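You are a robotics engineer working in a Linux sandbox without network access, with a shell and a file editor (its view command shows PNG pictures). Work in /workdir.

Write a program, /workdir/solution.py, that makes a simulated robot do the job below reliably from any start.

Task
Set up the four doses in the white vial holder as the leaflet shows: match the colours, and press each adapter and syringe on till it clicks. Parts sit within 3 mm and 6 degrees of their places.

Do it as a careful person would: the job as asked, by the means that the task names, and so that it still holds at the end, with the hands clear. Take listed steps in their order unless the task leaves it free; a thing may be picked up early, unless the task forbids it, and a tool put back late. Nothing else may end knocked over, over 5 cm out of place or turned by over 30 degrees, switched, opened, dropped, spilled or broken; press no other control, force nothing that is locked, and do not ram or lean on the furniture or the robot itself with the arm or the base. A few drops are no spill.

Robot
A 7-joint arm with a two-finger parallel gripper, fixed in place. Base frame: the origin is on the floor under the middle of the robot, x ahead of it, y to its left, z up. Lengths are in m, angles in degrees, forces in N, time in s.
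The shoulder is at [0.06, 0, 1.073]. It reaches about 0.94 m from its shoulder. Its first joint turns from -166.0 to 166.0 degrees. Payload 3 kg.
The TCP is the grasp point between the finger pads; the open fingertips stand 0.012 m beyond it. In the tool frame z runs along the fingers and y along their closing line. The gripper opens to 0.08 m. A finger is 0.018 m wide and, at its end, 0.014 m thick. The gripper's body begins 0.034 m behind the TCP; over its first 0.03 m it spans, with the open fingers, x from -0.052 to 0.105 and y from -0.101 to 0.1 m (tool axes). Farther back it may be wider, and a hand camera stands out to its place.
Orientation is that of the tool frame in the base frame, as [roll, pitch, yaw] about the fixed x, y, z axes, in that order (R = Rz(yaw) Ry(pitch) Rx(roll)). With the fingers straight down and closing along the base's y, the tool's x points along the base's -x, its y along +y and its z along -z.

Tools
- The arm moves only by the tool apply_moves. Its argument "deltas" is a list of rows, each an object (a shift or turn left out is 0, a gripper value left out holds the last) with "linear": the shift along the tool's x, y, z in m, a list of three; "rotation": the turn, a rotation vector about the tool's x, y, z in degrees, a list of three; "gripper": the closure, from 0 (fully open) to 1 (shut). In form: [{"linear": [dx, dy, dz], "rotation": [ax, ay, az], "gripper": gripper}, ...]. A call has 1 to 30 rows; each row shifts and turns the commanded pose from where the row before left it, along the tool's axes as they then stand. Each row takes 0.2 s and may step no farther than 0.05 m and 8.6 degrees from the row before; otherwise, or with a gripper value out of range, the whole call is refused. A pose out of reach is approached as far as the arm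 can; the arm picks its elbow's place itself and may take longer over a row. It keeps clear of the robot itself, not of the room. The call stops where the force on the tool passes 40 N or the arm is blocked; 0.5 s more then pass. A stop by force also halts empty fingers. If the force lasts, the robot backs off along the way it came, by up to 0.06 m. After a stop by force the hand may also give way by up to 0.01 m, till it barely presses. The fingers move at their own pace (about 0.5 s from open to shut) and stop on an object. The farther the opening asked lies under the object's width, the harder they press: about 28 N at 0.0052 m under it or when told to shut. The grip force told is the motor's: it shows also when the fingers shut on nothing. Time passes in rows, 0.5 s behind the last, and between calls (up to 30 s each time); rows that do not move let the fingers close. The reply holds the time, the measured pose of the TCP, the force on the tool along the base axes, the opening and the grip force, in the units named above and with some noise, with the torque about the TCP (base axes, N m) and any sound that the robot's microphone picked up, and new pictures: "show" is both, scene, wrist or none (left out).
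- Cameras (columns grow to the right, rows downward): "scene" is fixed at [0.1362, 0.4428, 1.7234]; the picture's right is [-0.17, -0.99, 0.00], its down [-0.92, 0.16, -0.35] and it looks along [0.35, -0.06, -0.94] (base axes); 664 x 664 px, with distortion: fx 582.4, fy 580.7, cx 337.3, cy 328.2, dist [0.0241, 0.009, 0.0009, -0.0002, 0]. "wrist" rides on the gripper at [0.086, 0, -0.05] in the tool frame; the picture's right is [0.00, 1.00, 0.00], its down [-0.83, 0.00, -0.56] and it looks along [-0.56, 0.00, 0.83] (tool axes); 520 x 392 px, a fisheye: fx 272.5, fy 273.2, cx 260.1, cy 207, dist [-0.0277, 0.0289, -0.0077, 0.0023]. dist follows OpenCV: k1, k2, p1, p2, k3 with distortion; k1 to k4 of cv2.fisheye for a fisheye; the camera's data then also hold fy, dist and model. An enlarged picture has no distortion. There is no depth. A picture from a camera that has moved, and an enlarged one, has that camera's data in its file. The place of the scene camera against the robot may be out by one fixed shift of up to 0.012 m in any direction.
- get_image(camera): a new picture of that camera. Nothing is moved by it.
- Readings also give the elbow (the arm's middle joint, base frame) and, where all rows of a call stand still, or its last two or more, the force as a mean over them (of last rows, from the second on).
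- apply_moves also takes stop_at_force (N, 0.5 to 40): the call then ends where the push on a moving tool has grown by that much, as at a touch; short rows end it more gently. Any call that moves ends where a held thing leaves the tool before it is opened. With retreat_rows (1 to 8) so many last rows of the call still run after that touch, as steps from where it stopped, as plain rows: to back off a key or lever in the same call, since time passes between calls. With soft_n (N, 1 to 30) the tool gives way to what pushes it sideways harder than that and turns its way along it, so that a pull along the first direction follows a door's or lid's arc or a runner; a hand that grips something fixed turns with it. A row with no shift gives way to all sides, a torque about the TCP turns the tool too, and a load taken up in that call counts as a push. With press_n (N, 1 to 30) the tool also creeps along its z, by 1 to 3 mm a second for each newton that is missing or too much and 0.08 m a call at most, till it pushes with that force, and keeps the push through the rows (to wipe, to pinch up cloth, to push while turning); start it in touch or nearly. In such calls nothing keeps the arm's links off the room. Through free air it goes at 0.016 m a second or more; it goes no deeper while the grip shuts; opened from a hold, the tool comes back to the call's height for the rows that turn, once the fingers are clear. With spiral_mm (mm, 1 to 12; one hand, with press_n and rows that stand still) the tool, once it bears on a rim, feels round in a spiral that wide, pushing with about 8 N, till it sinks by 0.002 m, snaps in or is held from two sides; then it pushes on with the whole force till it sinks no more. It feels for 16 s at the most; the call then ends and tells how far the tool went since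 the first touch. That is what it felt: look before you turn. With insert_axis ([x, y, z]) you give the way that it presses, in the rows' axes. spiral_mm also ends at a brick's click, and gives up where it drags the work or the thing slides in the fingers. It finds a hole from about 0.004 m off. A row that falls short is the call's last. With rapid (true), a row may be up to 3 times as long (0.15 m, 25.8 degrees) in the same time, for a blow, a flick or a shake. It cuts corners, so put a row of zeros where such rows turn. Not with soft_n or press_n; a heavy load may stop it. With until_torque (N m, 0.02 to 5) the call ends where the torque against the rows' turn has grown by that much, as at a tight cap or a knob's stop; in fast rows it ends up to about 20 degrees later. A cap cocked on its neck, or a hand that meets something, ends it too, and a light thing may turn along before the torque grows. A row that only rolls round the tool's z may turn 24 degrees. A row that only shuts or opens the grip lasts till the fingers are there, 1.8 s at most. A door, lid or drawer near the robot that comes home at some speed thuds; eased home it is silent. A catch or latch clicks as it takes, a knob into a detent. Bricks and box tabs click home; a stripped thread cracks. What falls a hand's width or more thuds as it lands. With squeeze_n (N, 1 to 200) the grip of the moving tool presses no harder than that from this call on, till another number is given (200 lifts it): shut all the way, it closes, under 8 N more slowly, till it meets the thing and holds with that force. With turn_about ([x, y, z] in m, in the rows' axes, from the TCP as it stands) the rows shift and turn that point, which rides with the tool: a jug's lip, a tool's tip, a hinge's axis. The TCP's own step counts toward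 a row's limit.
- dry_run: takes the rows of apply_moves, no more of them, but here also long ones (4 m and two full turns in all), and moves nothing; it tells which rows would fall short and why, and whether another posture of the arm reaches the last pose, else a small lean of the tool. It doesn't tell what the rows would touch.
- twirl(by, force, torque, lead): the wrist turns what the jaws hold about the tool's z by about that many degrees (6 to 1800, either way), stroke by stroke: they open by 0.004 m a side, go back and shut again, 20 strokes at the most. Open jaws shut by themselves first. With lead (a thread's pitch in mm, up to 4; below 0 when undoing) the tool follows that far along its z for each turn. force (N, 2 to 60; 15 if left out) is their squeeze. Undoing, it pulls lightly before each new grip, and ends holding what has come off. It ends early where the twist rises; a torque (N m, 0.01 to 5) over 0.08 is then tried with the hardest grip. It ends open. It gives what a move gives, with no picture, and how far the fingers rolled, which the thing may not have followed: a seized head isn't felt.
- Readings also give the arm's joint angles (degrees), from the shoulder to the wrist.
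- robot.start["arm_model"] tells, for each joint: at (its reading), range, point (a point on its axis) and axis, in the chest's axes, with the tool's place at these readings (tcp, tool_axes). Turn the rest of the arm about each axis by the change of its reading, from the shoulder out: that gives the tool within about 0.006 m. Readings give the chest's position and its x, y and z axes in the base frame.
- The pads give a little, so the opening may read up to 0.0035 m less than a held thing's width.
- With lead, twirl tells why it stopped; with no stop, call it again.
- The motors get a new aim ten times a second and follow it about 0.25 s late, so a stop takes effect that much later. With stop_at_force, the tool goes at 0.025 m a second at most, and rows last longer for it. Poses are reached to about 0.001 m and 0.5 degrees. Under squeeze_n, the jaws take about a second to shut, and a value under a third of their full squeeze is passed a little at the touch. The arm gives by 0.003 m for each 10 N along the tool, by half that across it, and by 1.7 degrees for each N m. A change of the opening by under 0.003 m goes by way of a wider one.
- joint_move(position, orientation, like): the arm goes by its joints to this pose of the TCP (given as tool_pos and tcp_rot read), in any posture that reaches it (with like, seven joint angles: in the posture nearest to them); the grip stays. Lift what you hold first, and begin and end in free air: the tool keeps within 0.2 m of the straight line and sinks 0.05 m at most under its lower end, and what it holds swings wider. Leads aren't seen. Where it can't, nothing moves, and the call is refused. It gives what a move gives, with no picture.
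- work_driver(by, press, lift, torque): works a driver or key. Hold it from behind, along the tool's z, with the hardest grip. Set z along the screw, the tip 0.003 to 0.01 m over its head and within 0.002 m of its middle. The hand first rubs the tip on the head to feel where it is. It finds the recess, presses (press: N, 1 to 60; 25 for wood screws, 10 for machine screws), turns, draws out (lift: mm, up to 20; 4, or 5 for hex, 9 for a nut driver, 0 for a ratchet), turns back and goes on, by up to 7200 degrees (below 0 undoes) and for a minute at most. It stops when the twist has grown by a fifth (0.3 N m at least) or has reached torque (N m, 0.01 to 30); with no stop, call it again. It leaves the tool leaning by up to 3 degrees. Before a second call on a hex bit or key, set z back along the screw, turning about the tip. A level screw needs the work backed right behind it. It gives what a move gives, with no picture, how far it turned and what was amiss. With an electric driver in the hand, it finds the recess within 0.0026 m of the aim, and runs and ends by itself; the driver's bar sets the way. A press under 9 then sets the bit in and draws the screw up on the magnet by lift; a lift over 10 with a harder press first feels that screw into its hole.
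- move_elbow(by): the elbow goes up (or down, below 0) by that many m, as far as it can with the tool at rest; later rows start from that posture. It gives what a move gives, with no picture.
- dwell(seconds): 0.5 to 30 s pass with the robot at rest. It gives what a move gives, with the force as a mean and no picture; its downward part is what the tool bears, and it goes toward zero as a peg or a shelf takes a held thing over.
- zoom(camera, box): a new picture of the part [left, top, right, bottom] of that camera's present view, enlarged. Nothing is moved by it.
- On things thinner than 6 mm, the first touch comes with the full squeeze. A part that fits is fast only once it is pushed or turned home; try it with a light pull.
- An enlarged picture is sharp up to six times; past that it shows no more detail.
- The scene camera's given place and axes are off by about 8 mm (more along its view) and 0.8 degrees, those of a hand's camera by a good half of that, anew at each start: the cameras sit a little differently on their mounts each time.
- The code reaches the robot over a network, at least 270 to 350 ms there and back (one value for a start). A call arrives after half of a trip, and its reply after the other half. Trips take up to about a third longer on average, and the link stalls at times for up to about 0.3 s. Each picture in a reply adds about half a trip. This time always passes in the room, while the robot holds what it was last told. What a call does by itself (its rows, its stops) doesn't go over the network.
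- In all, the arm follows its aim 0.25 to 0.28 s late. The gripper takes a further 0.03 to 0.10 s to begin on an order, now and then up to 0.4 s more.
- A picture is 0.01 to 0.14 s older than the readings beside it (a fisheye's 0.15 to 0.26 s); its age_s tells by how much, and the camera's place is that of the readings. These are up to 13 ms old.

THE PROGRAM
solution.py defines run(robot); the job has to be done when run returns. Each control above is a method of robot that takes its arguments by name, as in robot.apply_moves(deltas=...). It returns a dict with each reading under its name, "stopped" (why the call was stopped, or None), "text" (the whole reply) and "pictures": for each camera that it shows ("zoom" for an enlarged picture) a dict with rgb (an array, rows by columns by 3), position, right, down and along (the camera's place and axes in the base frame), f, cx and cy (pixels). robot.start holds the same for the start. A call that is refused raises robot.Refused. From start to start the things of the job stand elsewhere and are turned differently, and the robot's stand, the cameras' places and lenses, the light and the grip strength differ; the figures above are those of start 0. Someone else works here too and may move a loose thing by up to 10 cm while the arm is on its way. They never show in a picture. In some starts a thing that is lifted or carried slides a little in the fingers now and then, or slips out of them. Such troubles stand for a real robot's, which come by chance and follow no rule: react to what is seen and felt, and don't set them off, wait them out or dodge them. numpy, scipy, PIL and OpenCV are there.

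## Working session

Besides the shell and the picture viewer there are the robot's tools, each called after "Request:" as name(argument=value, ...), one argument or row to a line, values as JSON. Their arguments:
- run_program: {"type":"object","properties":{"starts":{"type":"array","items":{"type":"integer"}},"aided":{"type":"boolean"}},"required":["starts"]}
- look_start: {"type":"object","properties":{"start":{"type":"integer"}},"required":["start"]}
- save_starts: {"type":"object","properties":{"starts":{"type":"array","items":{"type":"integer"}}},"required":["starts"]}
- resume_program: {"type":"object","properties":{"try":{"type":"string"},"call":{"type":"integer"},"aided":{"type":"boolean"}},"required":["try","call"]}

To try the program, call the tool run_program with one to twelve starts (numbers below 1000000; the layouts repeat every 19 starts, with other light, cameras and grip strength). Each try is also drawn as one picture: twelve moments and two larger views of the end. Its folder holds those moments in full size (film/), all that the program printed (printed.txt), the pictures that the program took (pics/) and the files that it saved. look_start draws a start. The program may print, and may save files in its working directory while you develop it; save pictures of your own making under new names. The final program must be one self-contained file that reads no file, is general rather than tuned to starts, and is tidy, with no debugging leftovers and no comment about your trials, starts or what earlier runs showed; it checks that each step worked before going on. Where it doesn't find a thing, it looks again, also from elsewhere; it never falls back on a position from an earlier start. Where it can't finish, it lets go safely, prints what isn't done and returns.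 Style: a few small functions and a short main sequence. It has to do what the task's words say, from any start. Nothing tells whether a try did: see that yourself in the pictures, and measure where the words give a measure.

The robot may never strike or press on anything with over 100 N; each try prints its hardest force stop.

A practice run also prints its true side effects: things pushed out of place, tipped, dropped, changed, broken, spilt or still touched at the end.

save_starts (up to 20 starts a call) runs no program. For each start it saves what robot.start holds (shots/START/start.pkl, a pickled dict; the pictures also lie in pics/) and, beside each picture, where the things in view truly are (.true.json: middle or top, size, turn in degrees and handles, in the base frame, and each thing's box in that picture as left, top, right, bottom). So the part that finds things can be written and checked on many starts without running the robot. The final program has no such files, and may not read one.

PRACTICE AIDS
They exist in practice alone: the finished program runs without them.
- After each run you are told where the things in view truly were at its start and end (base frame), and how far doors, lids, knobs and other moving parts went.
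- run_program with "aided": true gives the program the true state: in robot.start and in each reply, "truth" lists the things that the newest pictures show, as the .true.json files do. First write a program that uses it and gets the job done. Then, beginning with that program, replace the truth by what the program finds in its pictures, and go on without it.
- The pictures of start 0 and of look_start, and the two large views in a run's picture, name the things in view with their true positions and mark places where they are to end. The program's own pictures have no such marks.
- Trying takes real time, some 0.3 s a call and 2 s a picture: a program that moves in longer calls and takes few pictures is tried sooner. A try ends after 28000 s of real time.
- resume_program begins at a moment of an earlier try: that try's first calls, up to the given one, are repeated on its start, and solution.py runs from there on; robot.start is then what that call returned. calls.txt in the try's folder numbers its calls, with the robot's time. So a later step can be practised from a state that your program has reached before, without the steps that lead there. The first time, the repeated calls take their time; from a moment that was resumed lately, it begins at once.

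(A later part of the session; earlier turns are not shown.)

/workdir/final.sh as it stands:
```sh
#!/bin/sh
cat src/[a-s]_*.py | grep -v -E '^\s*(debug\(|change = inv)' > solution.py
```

Request:
run_program(
  starts=[1060,1063,1068,1072],
  aided=true,
)

```text
start 1060: the program ran to its end; ended at 162 s after 89 calls; force stops 0; side effects: none; picture: runs/050_start1060/film.png
truly, at the start (base frame, m): neck plate middle [0.427, 0.424, 0.746], turned -41.0 degrees; blue band vial middle [0.192, 0.454, 0.775], turned 95.0 degrees; red band vial middle [0.085, 0.419, 0.775], turned 150.0 degrees; green band vial middle [0.236, 0.536, 0.775], turned -131.0 degrees; yellow band vial middle [0.191, 0.289, 0.775], turned 28.0 degrees; blue vial adapter middle [0.307, 0.296, 0.757], turned -133.0 degrees; blue band syringe middle [0.523, 0.229, 0.811], turned -50.0 degrees; red vial adapter middle [0.32, 0.239, 0.757], turned 21.0 degrees; red band syringe middle [0.439, 0.157, 0.811], turned -50.0 degrees; green vial adapter middle [0.123, 0.484, 0.757], turned -36.0 degrees; green band syringe middle [0.482, 0.193, 0.811], turned -50.0 degrees; yellow vial adapter middle [0.213, 0.224, 0.757], turned -142.0 degrees; yellow band syringe middle [0.394, 0.121, 0.811], turned -50.0 degrees; dose leaflet middle [0.562, 0.573, 0.873], turned -34.0 degrees; syringe stand middle [0.459, 0.175, 0.76], turned -50.0 degrees
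truly, at the end (base frame, m): neck plate middle [0.427, 0.424, 0.746], turned -41.0 degrees; blue band vial middle [0.192, 0.454, 0.775], turned 95.0 degrees; red band vial middle [0.085, 0.419, 0.775], turned 150.0 degrees; green band vial middle [0.236, 0.536, 0.775], turned -131.0 degrees; yellow band vial middle [0.191, 0.289, 0.775], turned 28.0 degrees; blue vial adapter middle [0.307, 0.296, 0.757], turned -133.0 degrees; blue band syringe middle [0.523, 0.229, 0.811], turned -50.0 degrees; red vial adapter middle [0.32, 0.239, 0.757], turned 21.0 degrees; red band syringe middle [0.439, 0.157, 0.811], turned -50.0 degrees; green vial adapter middle [0.123, 0.484, 0.757], turned -36.0 degrees; green band syringe middle [0.482, 0.193, 0.811], turned -50.0 degrees; yellow vial adapter middle [0.213, 0.224, 0.757], turned -142.0 degrees; yellow band syringe middle [0.394, 0.121, 0.811], turned -50.0 degrees; syringe stand middle [0.459, 0.175, 0.76], turned -50.0 degrees
truly, parts that move: left spill locker door turns from 0 (shut) to 105 (open) degrees: 0 at the start, 0 to 0 on the way, 0 at the end

start 1063: the program ran to its end; ended at 163 s after 90 calls; force stops 0; side effects: none; picture: runs/050_start1063/film.png
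truly, at the start (base frame, m): neck plate middle [0.438, 0.614, 0.746], turned -56.0 degrees; blue band vial middle [0.271, 0.623, 0.775], turned 16.0 degrees; red band vial middle [0.354, 0.339, 0.775], turned -11.0 degrees; green band vial middle [0.22, 0.547, 0.775], turned 108.0 degrees; yellow band vial middle [0.127, 0.484, 0.775], turned 111.0 degrees; blue vial adapter middle [0.31, 0.444, 0.757], turned -158.0 degrees; blue band syringe middle [0.587, 0.399, 0.811], turned -34.0 degrees; red vial adapter middle [0.242, 0.392, 0.757], turned -41.0 degrees; red band syringe middle [0.526, 0.307, 0.811], turned -34.0 degrees; green vial adapter middle [0.415, 0.181, 0.757], turned -17.0 degrees; green band syringe middle [0.557, 0.354, 0.811], turned -34.0 degrees; yellow vial adapter middle [0.379, 0.256, 0.757], turned 118.0 degrees; yellow band syringe middle [0.493, 0.26, 0.811], turned -34.0 degrees; syringe stand middle [0.54, 0.33, 0.76], turned -34.0 degrees; left spill locker door middle [0.878, 0.262, 0.925], turned to 0.0 degrees (shut 0.0, open 105.0)
truly, at the end (base frame, m): neck plate middle [0.438, 0.614, 0.746], turned -56.0 degrees; blue band vial middle [0.271, 0.623, 0.775], turned 16.0 degrees; red band vial middle [0.354, 0.339, 0.775], turned -11.0 degrees; green band vial middle [0.22, 0.547, 0.775], turned 108.0 degrees; yellow band vial middle [0.127, 0.484, 0.775], turned 111.0 degrees; blue vial adapter middle [0.31, 0.444, 0.757], turned -158.0 degrees; blue band syringe middle [0.587, 0.399, 0.811], turned -34.0 degrees; red vial adapter middle [0.242, 0.392, 0.757], turned -41.0 degrees; red band syringe middle [0.526, 0.307, 0.811], turned -34.0 degrees; green vial adapter middle [0.415, 0.181, 0.757], turned -17.0 degrees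; green band syringe middle [0.557, 0.354, 0.811], turned -34.0 degrees; yellow vial adapter middle [0.379, 0.256, 0.757], turned 118.0 degrees; yellow band syringe middle [0.493, 0.26, 0.811], turned -34.0 degrees; syringe stand middle [0.54, 0.33, 0.76], turned -34.0 degrees; left spill locker door middle [0.878, 0.262, 0.925], turned to 0.0 degrees (shut 0.0, open 105.0)
truly, parts that move: left spill locker door turns from 0 (shut) to 105 (open) degrees: 0 at the start, 0 to 0 on the way, 0 at the end

start 1068: the program ran to its end; ended at 166 s after 89 calls; force stops 0; side effects: none; picture: runs/050_start1068/film.png
truly, at the start (base frame, m): neck plate middle [0.789, 0.186, 0.746], turned -96.0 degrees; blue band vial middle [0.473, 0.34, 0.775], turned -6.0 degrees; red band vial middle [0.581, 0.318, 0.775], turned 9.0 degrees; green band vial middle [0.692, 0.316, 0.775], turned 168.0 degrees; yellow band vial middle [0.484, 0.209, 0.775], turned 53.0 degrees; blue vial adapter middle [0.565, 0.024, 0.757], turned -107.0 degrees; blue band syringe middle [0.752, -0.088, 0.811], turned -84.0 degrees; red vial adapter middle [0.557, 0.203, 0.757], turned 95.0 degrees; red band syringe middle [0.642, -0.101, 0.811], turned -84.0 degrees; green vial adapter middle [0.56, 0.108, 0.757], turned 28.0 degrees; green band syringe middle [0.697, -0.095, 0.811], turned -84.0 degrees; yellow vial adapter middle [0.479, 0.084, 0.757], turned -20.0 degrees; yellow band syringe middle [0.584, -0.106, 0.811], turned -84.0 degrees; syringe stand middle [0.668, -0.097, 0.76], turned -84.0 degrees
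truly, at the end (base frame, m): neck plate middle [0.789, 0.186, 0.746], turned -96.0 degrees; blue band vial middle [0.473, 0.34, 0.775], turned -6.0 degrees; red band vial middle [0.581, 0.318, 0.775], turned 9.0 degrees; green band vial middle [0.692, 0.316, 0.775], turned 168.0 degrees; yellow band vial middle [0.484, 0.209, 0.775], turned 53.0 degrees; blue vial adapter middle [0.565, 0.024, 0.757], turned -107.0 degrees; blue band syringe middle [0.752, -0.088, 0.811], turned -84.0 degrees; red vial adapter middle [0.557, 0.203, 0.757], turned 95.0 degrees; red band syringe middle [0.642, -0.101, 0.811], turned -84.0 degrees; green vial adapter middle [0.56, 0.108, 0.757], turned 28.0 degrees; green band syringe middle [0.697, -0.095, 0.811], turned -84.0 degrees; yellow vial adapter middle [0.479, 0.084, 0.757], turned -20.0 degrees; yellow band syringe middle [0.584, -0.106, 0.811], turned -84.0 degrees; syringe stand middle [0.668, -0.097, 0.76], turned -84.0 degrees; left spill locker door middle [0.856, -0.385, 0.925], turned to 0.0 degrees (shut 0.0, open 105.0)
truly, parts that move: left spill locker door turns from 0 (shut) to 105 (open) degrees: 0 at the start, 0 to 0 on the way, 0 at the end

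start 1072: the program ran to its end; ended at 169 s after 93 calls; force stops 0; side effects: none; picture: runs/050_start1072/film.png
truly, at the start (base frame, m): neck plate middle [0.583, 0.14, 0.746], turned -70.0 degrees; blue band vial middle [0.295, 0.272, 0.775], turned -154.0 degrees; red band vial middle [0.44, 0.319, 0.775], turned -13.0 degrees; green band vial middle [0.387, 0.184, 0.775], turned -40.0 degrees; yellow band vial middle [0.303, 0.138, 0.775], turned -29.0 degrees; blue vial adapter middle [0.361, 0.033, 0.757], turned 13.0 degrees; blue band syringe middle [0.583, -0.166, 0.811], turned -94.0 degrees; red vial adapter middle [0.306, -0.113, 0.757], turned 84.0 degrees; red band syringe middle [0.473, -0.159, 0.811], turned -94.0 degrees; green vial adapter middle [0.361, -0.033, 0.757], turned -39.0 degrees; green band syringe middle [0.529, -0.163, 0.811], turned -94.0 degrees; yellow vial adapter middle [0.278, 0.019, 0.757], turned 24.0 degrees; yellow band syringe middle [0.416, -0.154, 0.811], turned -94.0 degrees; red tape gun middle [0.436, 0.449, 0.769], turned 10.0 degrees; brown ward carton right wall middle [0.402, 0.675, 0.744], turned to 2.0 degrees (shut 90.0, open 0.0); brown ward carton right bottom flap middle [0.314, 0.675, 0.744], turned to -0.0 degrees (shut 90.0, open 0.0)
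truly, at the end (base frame, m): neck plate middle [0.583, 0.14, 0.746], turned -70.0 degrees; blue band vial middle [0.295, 0.272, 0.775], turned -154.0 degrees; red band vial middle [0.44, 0.319, 0.775], turned -13.0 degrees; green band vial middle [0.387, 0.184, 0.775], turned -40.0 degrees; yellow band vial middle [0.303, 0.138, 0.775], turned -29.0 degrees; blue vial adapter middle [0.361, 0.033, 0.757], turned 13.0 degrees; blue band syringe middle [0.583, -0.166, 0.811], turned -94.0 degrees; red vial adapter middle [0.306, -0.113, 0.757], turned 84.0 degrees; red band syringe middle [0.473, -0.159, 0.811], turned -94.0 degrees; green vial adapter middle [0.361, -0.033, 0.757], turned -39.0 degrees; green band syringe middle [0.529, -0.163, 0.811], turned -94.0 degrees; yellow vial adapter middle [0.278, 0.019, 0.757], turned 24.0 degrees; yellow band syringe middle [0.416, -0.154, 0.811], turned -94.0 degrees; syringe stand middle [0.5, -0.16, 0.76], turned -94.0 degrees; left spill locker door middle [0.656, -0.435, 0.925], turned to 0.0 degrees (shut 0.0, open 105.0)
truly, parts that move: brown ward carton right wall turns from 90 (shut) to 0 (open) degrees: 2 at the start, 2 to 2 on the way, 2 at the end; brown ward carton right bottom flap turns from 90 (shut) to 0 (open) degrees: -0 at the start, -0 to -0 on the way, -0 at the end; left spill locker door turns from 0 (shut) to 105 (open) degrees: 0 at the start, 0 to 0 on the way, 0 at the end
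```

```bash
cd /workdir; ./final.sh; python - <<'E'
import glob,numpy as np
R=np.vstack([np.loadtxt(f) for f in glob.glob('runs/*/twist.txt')]);print(len(R),'hover share min',R[:,2].min().round(2))
for tw in (7,14,20):
    r=R[abs(R[:,1])==tw]
    print(tw,len(r),'old rms %.1f max %.1f | new rms %.1f max %.1f'%(np.sqrt((r[:,3]**2).mean()),abs(r[:,3]).max(),np.sqrt((r[:,5]**2).mean()),abs(r[:,5]).max()),'new share min/med',r[:,6].min().round(2),np.median(r[:,6]).round(2))
print(R[abs(R[:,5])>3].round(2))
E
```

```text
96 hover share min 0.69
7 32 old rms 1.3 max 3.9 | new rms 1.1 max 2.4 new share min/med 0.9 0.94
14 32 old rms 5.0 max 10.8 | new rms 1.7 max 3.8 new share min/med 0.85 0.93
20 32 old rms 11.3 max 22.0 | new rms 1.6 max 5.3 new share min/med 0.81 0.91
[[  2.   -20.     0.69  21.46   0.86   3.03   0.88]
 [  0.   -20.     0.8   13.01   0.84  -5.26   0.81]
 [  3.    14.     0.8   -8.15   0.85   3.85   0.88]]
```

```bash
cd /workdir && grep -n -i -E "debug|pickle|truth|open\(" solution.py; awk 'length>120' solution.py | wc -l; wc -l solution.py; cp -r src tmp/src_v11; cp solution.py tmp/final_v4.py; python -c "import ast;ast.parse(open('solution.py').read());print('ok')"
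```

```text
0
1165 solution.py
ok
```

```bash
cd /workdir && diff tmp/final_v3.py solution.py
```

```text
32c32
<            "syringe": [0.002, 0.001, 0.003, 0.005, 0.05, 0.1]}
---
>            "syringe": [0.002, 0.001, 0.003, 0.005, 0.05, 0.3]}
47c47
<     "syringe": Kind((0.006, 0.097), 0.092, 0.009, 0.109, 0.028, 0.0102, 12, 180, 0.85, [(0.014, 0.092), (0.009, 0.13)]),
---
>     "syringe": Kind((0.006, 0.097), 0.092, 0.009, 0.109, 0.028, 0.0102, 12, 180, 0.83, [(0.014, 0.092), (0.009, 0.13)]),
600a601,608
> def ribs(eye):
>     """Where the ribs of a syringe's plunger show against its flange, which tells how it is turned; brighter within."""
>     foot = [(0.001, side * y, 0.0919, 0, -1, 0) for y in np.linspace(0.0026, 0.0042, 6) for side in (-1, 1)]
>     nearest = [(0.0051, side * 0.001, height, 0, 0, side) for height in (0.0927, 0.0941) for side in (-1, 1)]
>     facing = pose(yaw=90 * round(np.degrees(np.arctan2(eye[1], eye[0])) / 90))
>     return put(facing, np.reshape(foot + nearest, (-1, 2, 3))).reshape(-1, 6)
> 
> 
621c629
<     return [(strength, np.vstack(band)), (view.rgb, np.vstack(cap + flange))]
---
>     return [(strength, np.vstack(band + [ribs(eye)])), (view.rgb, np.vstack(cap + flange))]
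```

Request:
run_program(
  starts=[2024,2025,2026,2027,2028,2029,2030,2031,2032,2033,2034,2035],
)

```text
start 2024: the program ran to its end; ended at 644 s after 341 calls; force stops 1, the hardest at 40 N; side effects: none; picture: runs/051_start2024/film.png
truly, at the start (base frame, m): neck plate middle [0.496, 0.609, 0.746], turned 130.0 degrees; blue band vial middle [0.32, 0.321, 0.775], turned 36.0 degrees; red band vial middle [0.124, 0.461, 0.775], turned 136.0 degrees; green band vial middle [0.195, 0.49, 0.775], turned -105.0 degrees; yellow band vial middle [0.158, 0.615, 0.775], turned -44.0 degrees; blue vial adapter middle [0.391, 0.194, 0.757], turned 22.0 degrees; blue band syringe middle [0.575, 0.341, 0.811], turned -53.0 degrees; red vial adapter middle [0.617, 0.393, 0.757], turned -19.0 degrees; red band syringe middle [0.487, 0.274, 0.811], turned -53.0 degrees; green vial adapter middle [0.253, 0.676, 0.757], turned 163.0 degrees; green band syringe middle [0.532, 0.308, 0.811], turned -53.0 degrees; yellow vial adapter middle [0.332, 0.42, 0.757], turned 45.0 degrees; yellow band syringe middle [0.44, 0.24, 0.811], turned -53.0 degrees; syringe stand middle [0.508, 0.291, 0.76], turned -53.0 degrees
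truly, at the end (base frame, m): neck plate middle [0.386, 0.472, 0.799], turned 135.0 degrees; blue band vial middle [0.32, 0.537, 0.781], turned 35.0 degrees; red band vial middle [0.365, 0.494, 0.781], turned 135.0 degrees; green band vial middle [0.409, 0.45, 0.781], turned -104.0 degrees; yellow band vial middle [0.452, 0.406, 0.781], turned -3.0 degrees; blue vial adapter middle [0.321, 0.537, 0.824], turned 24.0 degrees; blue band syringe middle [0.321, 0.537, 0.897], turned -45.0 degrees; red vial adapter middle [0.365, 0.494, 0.824], turned -22.0 degrees; red band syringe middle [0.365, 0.494, 0.897], turned -45.0 degrees; green vial adapter middle [0.409, 0.45, 0.824], turned 155.0 degrees; green band syringe middle [0.409, 0.45, 0.897], turned -45.0 degrees; yellow vial adapter middle [0.452, 0.406, 0.824], turned 45.0 degrees; yellow band syringe middle [0.452, 0.406, 0.897], turned -45.0 degrees; syringe stand middle [0.508, 0.291, 0.76], turned -53.0 degrees
truly, parts that move: left spill locker door turns from 0 (shut) to 105 (open) degrees: 0 at the start, 0 to 0 on the way, 0 at the end; brown ward carton right bottom flap turns from 90 (shut) to 0 (open) degrees: -0 at the start, -0 to -0 on the way, -0 at the end; brown ward carton right wall turns from 90 (shut) to 0 (open) degrees: 2 at the start, 2 to 2 on the way, 2 at the end; brown ward carton right top flap turns from 90 (shut) to 0 (open) degrees: -0 at the start, -0 to -0 on the way, -0 at the end
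Trouble with the neck plate: it is no longer where it was seen.
All four doses are set up.

start 2025: the program ran to its end; ended at 590 s after 336 calls; force stops 0; side effects: none; picture: runs/051_start2025/film.png
truly, at the start (base frame, m): neck plate middle [0.463, 0.535, 0.746], turned -43.0 degrees; blue band vial middle [0.345, 0.773, 0.775], turned -1.0 degrees; red band vial middle [0.12, 0.555, 0.775], turned 93.0 degrees; green band vial middle [0.238, 0.48, 0.775], turned -51.0 degrees; yellow band vial middle [0.094, 0.475, 0.775], turned -179.0 degrees; blue vial adapter middle [0.275, 0.677, 0.757], turned 34.0 degrees; blue band syringe middle [0.619, 0.401, 0.811], turned -47.0 degrees; red vial adapter middle [0.351, 0.414, 0.757], turned -93.0 degrees; red band syringe middle [0.539, 0.325, 0.811], turned -47.0 degrees; green vial adapter middle [0.251, 0.6, 0.757], turned -75.0 degrees; green band syringe middle [0.58, 0.363, 0.811], turned -47.0 degrees; yellow vial adapter middle [0.391, 0.261, 0.757], turned -55.0 degrees; yellow band syringe middle [0.497, 0.286, 0.811], turned -47.0 degrees; syringe stand middle [0.558, 0.344, 0.76], turned -47.0 degrees; dose leaflet middle [0.608, 0.735, 0.873], turned -45.0 degrees
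truly, at the end (base frame, m): neck plate middle [0.387, 0.472, 0.799], turned -45.0 degrees; blue band vial middle [0.321, 0.538, 0.781], turned 38.0 degrees; red band vial middle [0.364, 0.494, 0.781], turned 92.0 degrees; green band vial middle [0.409, 0.451, 0.781], turned -54.0 degrees; yellow band vial middle [0.453, 0.407, 0.781], turned 30.0 degrees; blue vial adapter middle [0.321, 0.538, 0.824], turned 33.0 degrees; blue band syringe middle [0.322, 0.539, 0.897], turned -45.0 degrees; red vial adapter middle [0.364, 0.494, 0.824], turned -95.0 degrees; red band syringe middle [0.365, 0.495, 0.897], turned -46.0 degrees; green vial adapter middle [0.409, 0.451, 0.824], turned -80.0 degrees; green band syringe middle [0.409, 0.451, 0.897], turned -46.0 degrees; yellow vial adapter middle [0.453, 0.407, 0.824], turned -55.0 degrees; yellow band syringe middle [0.453, 0.407, 0.897], turned -45.0 degrees; syringe stand middle [0.558, 0.344, 0.76], turned -47.0 degrees
truly, parts that move: left spill locker door turns from 0 (shut) to 105 (open) degrees: 0 at the start, 0 to 0 on the way, 0 at the end; brown ward carton right top flap turns from 90 (shut) to 0 (open) degrees: -0 at the start, -0 to -0 on the way, -0 at the end; brown ward carton right bottom flap turns from 90 (shut) to 0 (open) degrees: -0 at the start, -0 to -0 on the way, -0 at the end; brown ward carton right wall turns from 90 (shut) to 0 (open) degrees: 2 at the start, 2 to 2 on the way, 2 at the end
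All four doses are set up.

start 2026: the program ran to its end; ended at 573 s after 335 calls; force stops 0; side effects: none; picture: runs/051_start2026/film.png
truly, at the start (base frame, m): neck plate middle [0.461, 0.671, 0.746], turned -58.0 degrees; blue band vial middle [0.224, 0.765, 0.775], turned 139.0 degrees; red band vial middle [0.353, 0.44, 0.775], turned 21.0 degrees; green band vial middle [0.318, 0.809, 0.775], turned 88.0 degrees; yellow band vial middle [0.131, 0.699, 0.775], turned 134.0 degrees; blue vial adapter middle [0.168, 0.603, 0.757], turned 38.0 degrees; blue band syringe middle [0.585, 0.502, 0.811], turned -45.0 degrees; red vial adapter middle [0.412, 0.345, 0.757], turned -127.0 degrees; red band syringe middle [0.507, 0.423, 0.811], turned -45.0 degrees; green vial adapter middle [0.208, 0.487, 0.757], turned 55.0 degrees; green band syringe middle [0.547, 0.462, 0.811], turned -45.0 degrees; yellow vial adapter middle [0.274, 0.518, 0.757], turned 76.0 degrees; yellow band syringe middle [0.466, 0.382, 0.811], turned -45.0 degrees
truly, at the end (base frame, m): neck plate middle [0.352, 0.577, 0.799], turned -45.0 degrees; blue band vial middle [0.285, 0.644, 0.781], turned 140.0 degrees; red band vial middle [0.329, 0.6, 0.781], turned 22.0 degrees; green band vial middle [0.373, 0.556, 0.781], turned 38.0 degrees; yellow band vial middle [0.417, 0.512, 0.781], turned 133.0 degrees; blue vial adapter middle [0.285, 0.643, 0.824], turned 39.0 degrees; blue band syringe middle [0.286, 0.643, 0.897], turned -45.0 degrees; red vial adapter middle [0.329, 0.6, 0.824], turned -125.0 degrees; red band syringe middle [0.33, 0.6, 0.897], turned -45.0 degrees; green vial adapter middle [0.373, 0.556, 0.824], turned 56.0 degrees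; green band syringe middle [0.373, 0.556, 0.897], turned -45.0 degrees; yellow vial adapter middle [0.417, 0.512, 0.824], turned 75.0 degrees; yellow band syringe middle [0.417, 0.511, 0.897], turned -45.0 degrees; syringe stand middle [0.525, 0.442, 0.76], turned -45.0 degrees
truly, parts that move: left spill locker door turns from 0 (shut) to 105 (open) degrees: 0 at the start, 0 to 0 on the way, 0 at the end; brown ward carton right top flap turns from 90 (shut) to 0 (open) degrees: -0 at the start, -0 to -0 on the way, -0 at the end; brown ward carton right wall turns from 90 (shut) to 0 (open) degrees: 2 at the start, 2 to 2 on the way, 2 at the end; brown ward carton right bottom flap turns from 90 (shut) to 0 (open) degrees: -0 at the start, -0 to -0 on the way, -0 at the end
All four doses are set up.

start 2027: the program ran to its end; ended at 606 s after 341 calls; force stops 0; side effects: none; picture: runs/051_start2027/film.png
truly, at the start (base frame, m): neck plate middle [0.428, 0.452, 0.746], turned -43.0 degrees; blue band vial middle [0.116, 0.476, 0.775], turned 68.0 degrees; red band vial middle [0.073, 0.417, 0.775], turned 145.0 degrees; green band vial middle [0.263, 0.597, 0.775], turned 19.0 degrees; yellow band vial middle [0.188, 0.316, 0.775], turned 132.0 degrees; blue vial adapter middle [0.147, 0.396, 0.757], turned -102.0 degrees; blue band syringe middle [0.56, 0.288, 0.811], turned -39.0 degrees; red vial adapter middle [0.373, 0.242, 0.757], turned -42.0 degrees; red band syringe middle [0.491, 0.201, 0.811], turned -39.0 degrees; green vial adapter middle [0.333, 0.303, 0.757], turned -178.0 degrees; green band syringe middle [0.527, 0.245, 0.811], turned -39.0 degrees; yellow vial adapter middle [0.292, 0.166, 0.757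], turned -85.0 degrees; yellow band syringe middle [0.455, 0.157, 0.811], turned -39.0 degrees; red tape gun middle [0.062, 0.626, 0.769], turned 55.0 degrees
truly, at the end (base frame, m): neck plate middle [0.351, 0.366, 0.799], turned -45.0 degrees; blue band vial middle [0.285, 0.431, 0.781], turned 78.0 degrees; red band vial middle [0.329, 0.388, 0.781], turned 146.0 degrees; green band vial middle [0.373, 0.344, 0.781], turned 19.0 degrees; yellow band vial middle [0.416, 0.3, 0.781], turned -8.0 degrees; blue vial adapter middle [0.285, 0.431, 0.824], turned -102.0 degrees; blue band syringe middle [0.286, 0.431, 0.897], turned -45.0 degrees; red vial adapter middle [0.329, 0.388, 0.824], turned -40.0 degrees; red band syringe middle [0.33, 0.388, 0.897], turned -44.0 degrees; green vial adapter middle [0.373, 0.344, 0.824], turned -177.0 degrees; green band syringe middle [0.374, 0.344, 0.897], turned -46.0 degrees; yellow vial adapter middle [0.417, 0.3, 0.824], turned -120.0 degrees; yellow band syringe middle [0.418, 0.3, 0.897], turned -45.0 degrees; syringe stand middle [0.507, 0.223, 0.76], turned -39.0 degrees; dose leaflet middle [0.556, 0.558, 0.873], turned -47.0 degrees
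truly, parts that move: left spill locker door turns from 0 (shut) to 105 (open) degrees: 0 at the start, 0 to 0 on the way, 0 at the end; brown ward carton right wall turns from 90 (shut) to 0 (open) degrees: 2 at the start, 2 to 2 on the way, 2 at the end; brown ward carton right bottom flap turns from 90 (shut) to 0 (open) degrees: -0 at the start, -0 to -0 on the way, -0 at the end; brown ward carton right top flap turns from 90 (shut) to 0 (open) degrees: -0 at the start, -0 to -0 on the way, -0 at the end
All four doses are set up.

start 2028: the program ran to its end; ended at 699 s after 383 calls; force stops 0; side effects: none; picture: runs/051_start2028/film.png
truly, at the start (base frame, m): neck plate middle [0.532, 0.605, 0.746], turned -42.0 degrees; blue band vial middle [0.284, 0.327, 0.775], turned -1.0 degrees; red band vial middle [0.262, 0.426, 0.775], turned 131.0 degrees; green band vial middle [0.308, 0.712, 0.775], turned 108.0 degrees; yellow band vial middle [0.205, 0.625, 0.775], turned 69.0 degrees; blue vial adapter middle [0.461, 0.351, 0.757], turned 105.0 degrees; blue band syringe middle [0.58, 0.368, 0.811], turned -41.0 degrees; red vial adapter middle [0.308, 0.497, 0.757], turned 48.0 degrees; red band syringe middle [0.509, 0.284, 0.811], turned -41.0 degrees; green vial adapter middle [0.263, 0.575, 0.757], turned 172.0 degrees; green band syringe middle [0.546, 0.326, 0.811], turned -41.0 degrees; yellow vial adapter middle [0.157, 0.572, 0.757], turned -17.0 degrees; yellow band syringe middle [0.471, 0.241, 0.811], turned -41.0 degrees; syringe stand middle [0.526, 0.305, 0.76], turned -41.0 degrees
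truly, at the end (base frame, m): neck plate middle [0.422, 0.508, 0.799], turned -45.0 degrees; blue band vial middle [0.356, 0.573, 0.781], turned 0.0 degrees; red band vial middle [0.4, 0.53, 0.781], turned 81.0 degrees; green band vial middle [0.444, 0.486, 0.781], turned 96.0 degrees; yellow band vial middle [0.487, 0.442, 0.781], turned 57.0 degrees; blue vial adapter middle [0.356, 0.573, 0.824], turned 102.0 degrees; blue band syringe middle [0.356, 0.573, 0.897], turned -47.0 degrees; red vial adapter middle [0.401, 0.53, 0.824], turned 46.0 degrees; red band syringe middle [0.401, 0.53, 0.897], turned -45.0 degrees; green vial adapter middle [0.444, 0.486, 0.824], turned 170.0 degrees; green band syringe middle [0.444, 0.486, 0.897], turned -45.0 degrees; yellow vial adapter middle [0.487, 0.442, 0.824], turned -11.0 degrees; yellow band syringe middle [0.488, 0.442, 0.897], turned -45.0 degrees; syringe stand middle [0.526, 0.305, 0.76], turned -41.0 degrees
truly, parts that move: left spill locker door turns from 0 (shut) to 105 (open) degrees: 0 at the start, 0 to 0 on the way, 0 at the end; brown ward carton right top flap turns from 90 (shut) to 0 (open) degrees: -0 at the start, -0 to -0 on the way, -0 at the end; brown ward carton right wall turns from 90 (shut) to 0 (open) degrees: 2 at the start, 2 to 2 on the way, 2 at the end; brown ward carton right bottom flap turns from 90 (shut) to 0 (open) degrees: -0 at the start, -0 to -0 on the way, -0 at the end
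Trouble with the vial of dose 2: it slipped out.
Trouble with the vial of dose 2: it is no longer where it was seen.
All four doses are set up.

start 2029: the program ran to its end; ended at 595 s after 342 calls; force stops 0; side effects: none; picture: runs/051_start2029/film.png
truly, at the start (base frame, m): neck plate middle [0.427, 0.424, 0.746], turned -41.0 degrees; blue band vial middle [0.192, 0.454, 0.775], turned 95.0 degrees; red band vial middle [0.085, 0.419, 0.775], turned 150.0 degrees; green band vial middle [0.236, 0.536, 0.775], turned -131.0 degrees; yellow band vial middle [0.191, 0.289, 0.775], turned 28.0 degrees; blue vial adapter middle [0.307, 0.296, 0.757], turned -133.0 degrees; blue band syringe middle [0.523, 0.229, 0.811], turned -50.0 degrees; red vial adapter middle [0.32, 0.239, 0.757], turned 21.0 degrees; red band syringe middle [0.439, 0.157, 0.811], turned -50.0 degrees; green vial adapter middle [0.123, 0.484, 0.757], turned -36.0 degrees; green band syringe middle [0.482, 0.193, 0.811], turned -50.0 degrees; yellow vial adapter middle [0.213, 0.224, 0.757], turned -142.0 degrees; yellow band syringe middle [0.394, 0.121, 0.811], turned -50.0 degrees; dose leaflet middle [0.562, 0.573, 0.873], turned -34.0 degrees; red tape gun middle [0.062, 0.626, 0.769], turned 55.0 degrees
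truly, at the end (base frame, m): neck plate middle [0.351, 0.366, 0.799], turned -45.0 degrees; blue band vial middle [0.285, 0.432, 0.781], turned 94.0 degrees; red band vial middle [0.329, 0.389, 0.781], turned 150.0 degrees; green band vial middle [0.373, 0.344, 0.781], turned -130.0 degrees; yellow band vial middle [0.417, 0.3, 0.781], turned -123.0 degrees; blue vial adapter middle [0.285, 0.432, 0.824], turned -134.0 degrees; blue band syringe middle [0.286, 0.432, 0.897], turned -44.0 degrees; red vial adapter middle [0.329, 0.389, 0.824], turned 21.0 degrees; red band syringe middle [0.33, 0.389, 0.897], turned -45.0 degrees; green vial adapter middle [0.373, 0.344, 0.824], turned -35.0 degrees; green band syringe middle [0.374, 0.344, 0.897], turned -45.0 degrees; yellow vial adapter middle [0.417, 0.3, 0.824], turned -127.0 degrees; yellow band syringe middle [0.418, 0.3, 0.897], turned -44.0 degrees; syringe stand middle [0.459, 0.176, 0.76], turned -50.0 degrees; dose leaflet middle [0.562, 0.573, 0.873], turned -34.0 degrees
truly, parts that move: left spill locker door turns from 0 (shut) to 105 (open) degrees: 0 at the start, 0 to 0 on the way, 0 at the end; brown ward carton right bottom flap turns from 90 (shut) to 0 (open) degrees: -0 at the start, -0 to -0 on the way, -0 at the end; brown ward carton right wall turns from 90 (shut) to 0 (open) degrees: 2 at the start, 2 to 2 on the way, 2 at the end
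All four doses are set up.

start 2030: the program ran to its end; ended at 612 s after 346 calls; force stops 0; side effects: none; picture: runs/051_start2030/film.png
truly, at the start (base frame, m): neck plate middle [0.371, 0.565, 0.746], turned -45.0 degrees; blue band vial middle [0.002, 0.483, 0.775], turned 74.0 degrees; red band vial middle [0.069, 0.558, 0.775], turned -19.0 degrees; green band vial middle [0.169, 0.62, 0.775], turned -25.0 degrees; yellow band vial middle [0.144, 0.338, 0.775], turned -105.0 degrees; blue vial adapter middle [0.262, 0.397, 0.757], turned -54.0 degrees; blue band syringe middle [0.51, 0.387, 0.811], turned -42.0 degrees; red vial adapter middle [0.227, 0.465, 0.757], turned -7.0 degrees; red band syringe middle [0.436, 0.305, 0.811], turned -42.0 degrees; green vial adapter middle [0.12, 0.423, 0.757], turned 141.0 degrees; green band syringe middle [0.474, 0.346, 0.811], turned -42.0 degrees; yellow vial adapter middle [0.323, 0.338, 0.757], turned 166.0 degrees; yellow band syringe middle [0.397, 0.263, 0.811], turned -42.0 degrees; syringe stand middle [0.453, 0.325, 0.76], turned -42.0 degrees; dose leaflet middle [0.442, 0.738, 0.873], turned -43.0 degrees
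truly, at the end (base frame, m): neck plate middle [0.316, 0.472, 0.799], turned -45.0 degrees; blue band vial middle [0.25, 0.538, 0.781], turned 73.0 degrees; red band vial middle [0.294, 0.494, 0.781], turned -19.0 degrees; green band vial middle [0.337, 0.45, 0.781], turned -25.0 degrees; yellow band vial middle [0.381, 0.406, 0.781], turned 107.0 degrees; blue vial adapter middle [0.25, 0.538, 0.824], turned -56.0 degrees; blue band syringe middle [0.25, 0.538, 0.897], turned -45.0 degrees; red vial adapter middle [0.294, 0.494, 0.824], turned -7.0 degrees; red band syringe middle [0.294, 0.493, 0.897], turned -45.0 degrees; green vial adapter middle [0.338, 0.45, 0.824], turned 142.0 degrees; green band syringe middle [0.338, 0.451, 0.897], turned -45.0 degrees; yellow vial adapter middle [0.381, 0.406, 0.824], turned 158.0 degrees; yellow band syringe middle [0.382, 0.406, 0.897], turned -45.0 degrees; syringe stand middle [0.453, 0.325, 0.76], turned -42.0 degrees
truly, parts that move: left spill locker door turns from 0 (shut) to 105 (open) degrees: 0 at the start, 0 to 0 on the way, 0 at the end; brown ward carton right bottom flap turns from 90 (shut) to 0 (open) degrees: -0 at the start, -0 to -0 on the way, -0 at the end; brown ward carton right wall turns from 90 (shut) to 0 (open) degrees: 2 at the start, 2 to 2 on the way, 2 at the end
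All four doses are set up.

start 2031: the program ran to its end; ended at 604 s after 341 calls; force stops 0; side effects: none; picture: runs/051_start2031/film.png
truly, at the start (base frame, m): neck plate middle [0.427, 0.453, 0.746], turned -43.0 degrees; blue band vial middle [0.243, 0.53, 0.775], turned 133.0 degrees; red band vial middle [0.121, 0.487, 0.775], turned -74.0 degrees; green band vial middle [0.274, 0.6, 0.775], turned -180.0 degrees; yellow band vial middle [0.2, 0.468, 0.775], turned -37.0 degrees; blue vial adapter middle [0.277, 0.315, 0.757], turned 31.0 degrees; blue band syringe middle [0.559, 0.29, 0.811], turned -41.0 degrees; red vial adapter middle [0.293, 0.253, 0.757], turned 180.0 degrees; red band syringe middle [0.488, 0.205, 0.811], turned -41.0 degrees; green vial adapter middle [0.211, 0.279, 0.757], turned -127.0 degrees; green band syringe middle [0.525, 0.248, 0.811], turned -41.0 degrees; yellow vial adapter middle [0.193, 0.391, 0.757], turned 58.0 degrees; yellow band syringe middle [0.45, 0.162, 0.811], turned -41.0 degrees; red tape gun middle [0.062, 0.626, 0.769], turned 55.0 degrees
truly, at the end (base frame, m): neck plate middle [0.352, 0.365, 0.799], turned -45.0 degrees; blue band vial middle [0.285, 0.432, 0.781], turned 132.0 degrees; red band vial middle [0.329, 0.388, 0.781], turned -74.0 degrees; green band vial middle [0.372, 0.345, 0.781], turned 180.0 degrees; yellow band vial middle [0.416, 0.3, 0.781], turned 174.0 degrees; blue vial adapter middle [0.285, 0.432, 0.824], turned 31.0 degrees; blue band syringe middle [0.285, 0.431, 0.897], turned -44.0 degrees; red vial adapter middle [0.329, 0.388, 0.824], turned 178.0 degrees; red band syringe middle [0.33, 0.388, 0.897], turned -45.0 degrees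; green vial adapter middle [0.373, 0.345, 0.824], turned -129.0 degrees; green band syringe middle [0.373, 0.344, 0.897], turned -45.0 degrees; yellow vial adapter middle [0.417, 0.3, 0.824], turned 99.0 degrees; yellow band syringe middle [0.417, 0.299, 0.897], turned -45.0 degrees; syringe stand middle [0.505, 0.226, 0.76], turned -40.0 degrees
truly, parts that move: left spill locker door turns from 0 (shut) to 105 (open) degrees: 0 at the start, 0 to 0 on the way, 0 at the end; brown ward carton right wall turns from 90 (shut) to 0 (open) degrees: 2 at the start, 2 to 2 on the way, 2 at the end; brown ward carton right bottom flap turns from 90 (shut) to 0 (open) degrees: -0 at the start, -0 to -0 on the way, -0 at the end
All four doses are set up.

start 2032: the program ran to its end; ended at 580 s after 322 calls; force stops 0; side effects: none; picture: runs/051_start2032/film.png
truly, at the start (base frame, m): neck plate middle [0.438, 0.614, 0.746], turned -56.0 degrees; blue band vial middle [0.271, 0.623, 0.775], turned 16.0 degrees; red band vial middle [0.354, 0.339, 0.775], turned -11.0 degrees; green band vial middle [0.22, 0.547, 0.775], turned 108.0 degrees; yellow band vial middle [0.127, 0.484, 0.775], turned 111.0 degrees; blue vial adapter middle [0.31, 0.444, 0.757], turned -158.0 degrees; blue band syringe middle [0.587, 0.399, 0.811], turned -34.0 degrees; red vial adapter middle [0.242, 0.392, 0.757], turned -41.0 degrees; red band syringe middle [0.526, 0.307, 0.811], turned -34.0 degrees; green vial adapter middle [0.415, 0.181, 0.757], turned -17.0 degrees; green band syringe middle [0.557, 0.354, 0.811], turned -34.0 degrees; yellow vial adapter middle [0.379, 0.256, 0.757], turned 118.0 degrees; yellow band syringe middle [0.493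, 0.26, 0.811], turned -34.0 degrees; red tape gun middle [0.097, 0.732, 0.769], turned 55.0 degrees
truly, at the end (base frame, m): neck plate middle [0.387, 0.472, 0.799], turned -45.0 degrees; blue band vial middle [0.321, 0.537, 0.781], turned 15.0 degrees; red band vial middle [0.364, 0.494, 0.781], turned -11.0 degrees; green band vial middle [0.408, 0.45, 0.781], turned 108.0 degrees; yellow band vial middle [0.452, 0.406, 0.781], turned -39.0 degrees; blue vial adapter middle [0.321, 0.537, 0.824], turned -159.0 degrees; blue band syringe middle [0.321, 0.537, 0.897], turned -45.0 degrees; red vial adapter middle [0.365, 0.494, 0.824], turned -40.0 degrees; red band syringe middle [0.365, 0.494, 0.897], turned -44.0 degrees; green vial adapter middle [0.408, 0.45, 0.824], turned -19.0 degrees; green band syringe middle [0.409, 0.449, 0.897], turned -45.0 degrees; yellow vial adapter middle [0.452, 0.406, 0.824], turned 97.0 degrees; yellow band syringe middle [0.453, 0.406, 0.897], turned -45.0 degrees; syringe stand middle [0.54, 0.33, 0.76], turned -34.0 degrees
truly, parts that move: left spill locker door turns from 0 (shut) to 105 (open) degrees: 0 at the start, 0 to 0 on the way, 0 at the end; brown ward carton right wall turns from 90 (shut) to 0 (open) degrees: 2 at the start, 2 to 2 on the way, 2 at the end; brown ward carton right bottom flap turns from 90 (shut) to 0 (open) degrees: -0 at the start, -0 to -0 on the way, -0 at the end
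All four doses are set up.

start 2033: the program ran to its end; ended at 580 s after 335 calls; force stops 0; side effects: none; picture: runs/051_start2033/film.png
truly, at the start (base frame, m): neck plate middle [0.534, 0.578, 0.746], turned -44.0 degrees; blue band vial middle [0.343, 0.455, 0.775], turned -144.0 degrees; red band vial middle [0.198, 0.53, 0.775], turned -67.0 degrees; green band vial middle [0.389, 0.726, 0.775], turned -62.0 degrees; yellow band vial middle [0.278, 0.63, 0.775], turned -23.0 degrees; blue vial adapter middle [0.355, 0.345, 0.757], turned -53.0 degrees; blue band syringe middle [0.682, 0.402, 0.811], turned -51.0 degrees; red vial adapter middle [0.306, 0.529, 0.757], turned 39.0 degrees; red band syringe middle [0.597, 0.332, 0.811], turned -51.0 degrees; green vial adapter middle [0.43, 0.264, 0.757], turned 114.0 degrees; green band syringe middle [0.64, 0.367, 0.811], turned -51.0 degrees; yellow vial adapter middle [0.502, 0.145, 0.757], turned 25.0 degrees; yellow band syringe middle [0.551, 0.297, 0.811], turned -51.0 degrees; red tape gun middle [0.168, 0.732, 0.769], turned 55.0 degrees
truly, at the end (base frame, m): neck plate middle [0.457, 0.472, 0.799], turned -45.0 degrees; blue band vial middle [0.391, 0.537, 0.781], turned -144.0 degrees; red band vial middle [0.435, 0.494, 0.781], turned -67.0 degrees; green band vial middle [0.478, 0.45, 0.781], turned -62.0 degrees; yellow band vial middle [0.522, 0.406, 0.781], turned 178.0 degrees; blue vial adapter middle [0.391, 0.537, 0.824], turned -33.0 degrees; blue band syringe middle [0.392, 0.537, 0.897], turned -45.0 degrees; red vial adapter middle [0.435, 0.494, 0.824], turned 39.0 degrees; red band syringe middle [0.436, 0.495, 0.897], turned -45.0 degrees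; green vial adapter middle [0.478, 0.449, 0.824], turned 113.0 degrees; green band syringe middle [0.479, 0.449, 0.897], turned -45.0 degrees; yellow vial adapter middle [0.522, 0.406, 0.824], turned -15.0 degrees; yellow band syringe middle [0.523, 0.406, 0.897], turned -45.0 degrees; syringe stand middle [0.617, 0.35, 0.76], turned -51.0 degrees
truly, parts that move: left spill locker door turns from 0 (shut) to 105 (open) degrees: 0 at the start, 0 to 0 on the way, 0 at the end; brown ward carton right bottom flap turns from 90 (shut) to 0 (open) degrees: -0 at the start, -0 to -0 on the way, -0 at the end; brown ward carton right wall turns from 90 (shut) to 0 (open) degrees: 2 at the start, 2 to 2 on the way, 2 at the end; brown ward carton right top flap turns from 90 (shut) to 0 (open) degrees: -0 at the start, -0 to -0 on the way, -0 at the end
All four doses are set up.

start 2034: the program ran to its end; ended at 625 s after 352 calls; force stops 0; side effects: none; picture: runs/051_start2034/film.png
truly, at the start (base frame, m): neck plate middle [0.441, 0.655, 0.746], turned -41.0 degrees; blue band vial middle [0.117, 0.679, 0.775], turned 132.0 degrees; red band vial middle [0.328, 0.469, 0.775], turned -81.0 degrees; green band vial middle [0.263, 0.776, 0.775], turned 166.0 degrees; yellow band vial middle [0.191, 0.716, 0.775], turned -128.0 degrees; blue vial adapter middle [0.338, 0.359, 0.757], turned -32.0 degrees; blue band syringe middle [0.553, 0.492, 0.811], turned -47.0 degrees; red vial adapter middle [0.265, 0.566, 0.757], turned 99.0 degrees; red band syringe middle [0.473, 0.415, 0.811], turned -47.0 degrees; green vial adapter middle [0.23, 0.614, 0.757], turned -27.0 degrees; green band syringe middle [0.514, 0.453, 0.811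], turned -47.0 degrees; yellow vial adapter middle [0.18, 0.507, 0.757], turned 91.0 degrees; yellow band syringe middle [0.431, 0.376, 0.811], turned -47.0 degrees
truly, at the end (base frame, m): neck plate middle [0.352, 0.578, 0.799], turned 135.0 degrees; blue band vial middle [0.285, 0.643, 0.781], turned 130.0 degrees; red band vial middle [0.33, 0.6, 0.781], turned -71.0 degrees; green band vial middle [0.373, 0.556, 0.781], turned 166.0 degrees; yellow band vial middle [0.417, 0.513, 0.781], turned 99.0 degrees; blue vial adapter middle [0.285, 0.643, 0.824], turned -33.0 degrees; blue band syringe middle [0.286, 0.643, 0.897], turned -45.0 degrees; red vial adapter middle [0.33, 0.6, 0.824], turned 101.0 degrees; red band syringe middle [0.33, 0.601, 0.897], turned -45.0 degrees; green vial adapter middle [0.373, 0.556, 0.824], turned -25.0 degrees; green band syringe middle [0.373, 0.556, 0.897], turned -45.0 degrees; yellow vial adapter middle [0.417, 0.513, 0.824], turned 128.0 degrees; yellow band syringe middle [0.417, 0.514, 0.897], turned -46.0 degrees; syringe stand middle [0.492, 0.435, 0.76], turned -47.0 degrees
truly, parts that move: left spill locker door turns from 0 (shut) to 105 (open) degrees: 0 at the start, 0 to 0 on the way, 0 at the end; brown ward carton right wall turns from 90 (shut) to 0 (open) degrees: 2 at the start, 2 to 2 on the way, 2 at the end; brown ward carton right bottom flap turns from 90 (shut) to 0 (open) degrees: -0 at the start, -0 to -0 on the way, -0 at the end
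All four doses are set up.

start 2035: the program ran to its end; ended at 709 s after 388 calls; force stops 0; side effects: none; picture: runs/051_start2035/film.png
truly, at the start (base frame, m): neck plate middle [0.44, 0.423, 0.746], turned -43.0 degrees; blue band vial middle [0.213, 0.535, 0.775], turned 31.0 degrees; red band vial middle [0.15, 0.339, 0.775], turned 86.0 degrees; green band vial middle [0.296, 0.567, 0.775], turned -156.0 degrees; yellow band vial middle [0.115, 0.452, 0.775], turned -37.0 degrees; blue vial adapter middle [0.355, 0.259, 0.757], turned 38.0 degrees; blue band syringe middle [0.615, 0.32, 0.811], turned -46.0 degrees; red vial adapter middle [0.438, 0.131, 0.757], turned -3.0 degrees; red band syringe middle [0.536, 0.243, 0.811], turned -46.0 degrees; green vial adapter middle [0.362, 0.14, 0.757], turned 10.0 degrees; green band syringe middle [0.576, 0.282, 0.811], turned -46.0 degrees; yellow vial adapter middle [0.311, 0.183, 0.757], turned -99.0 degrees; yellow band syringe middle [0.494, 0.204, 0.811], turned -46.0 degrees; syringe stand middle [0.554, 0.262, 0.76], turned -46.0 degrees; dose leaflet middle [0.606, 0.585, 0.873], turned -50.0 degrees; left spill locker door middle [0.842, 0.156, 0.925], turned to 0.0 degrees (shut 0.0, open 105.0)
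truly, at the end (base frame, m): neck plate middle [0.351, 0.366, 0.799], turned -45.0 degrees; blue band vial middle [0.285, 0.431, 0.781], turned -44.0 degrees; red band vial middle [0.33, 0.388, 0.781], turned 86.0 degrees; green band vial middle [0.373, 0.344, 0.781], turned -154.0 degrees; yellow band vial middle [0.417, 0.3, 0.781], turned -46.0 degrees; blue vial adapter middle [0.285, 0.431, 0.824], turned 37.0 degrees; blue band syringe middle [0.286, 0.432, 0.897], turned -45.0 degrees; red vial adapter middle [0.33, 0.388, 0.824], turned -3.0 degrees; red band syringe middle [0.33, 0.387, 0.897], turned -45.0 degrees; green vial adapter middle [0.373, 0.344, 0.824], turned 13.0 degrees; green band syringe middle [0.374, 0.343, 0.897], turned -45.0 degrees; yellow vial adapter middle [0.417, 0.3, 0.824], turned -81.0 degrees; yellow band syringe middle [0.418, 0.299, 0.897], turned -45.0 degrees; syringe stand middle [0.554, 0.262, 0.76], turned -46.0 degrees
truly, parts that move: left spill locker door turns from 0 (shut) to 105 (open) degrees: 0 at the start, 0 to 0 on the way, 0 at the end; brown ward carton right wall turns from 90 (shut) to 0 (open) degrees: 2 at the start, 2 to 2 on the way, 2 at the end; brown ward carton right top flap turns from 90 (shut) to 0 (open) degrees: -0 at the start, -0 to -0 on the way, -0 at the end; brown ward carton right bottom flap turns from 90 (shut) to 0 (open) degrees: -0 at the start, -0 to -0 on the way, -0 at the end
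Trouble with the vial of dose 1: it is no longer where it was seen.
Trouble with the neck plate: the hand met something on its way down.
All four doses are set up.
```

```bash
cd /workdir; ls runs/051_start2024 runs/051_start2024/film | head -40; grep -n -i -E "stop|force" runs/051_start2024/calls.txt | grep -v stop_at_force | head; sed -n 1,5p runs/051_start2024/calls.txt; cat runs/051_start2024/printed.txt
```

```text
runs/051_start2024:
calls.txt
film
film.png
pics
printed.txt
solution.py

runs/051_start2024/film:
00_0s.png
01_25s.png
02_78s.png
03_102s.png
04_135s.png
05_170s.png
06_218s.png
07_273s.png
08_343s.png
09_425s.png
10_527s.png
11_644s.png
1 5.6 s apply_moves
2 5.9 s get_image
3 7.7 s joint_move
4 10.4 s apply_moves
5 10.8 s get_image
Trouble with the neck plate: it is no longer where it was seen.
All four doses are set up.
```

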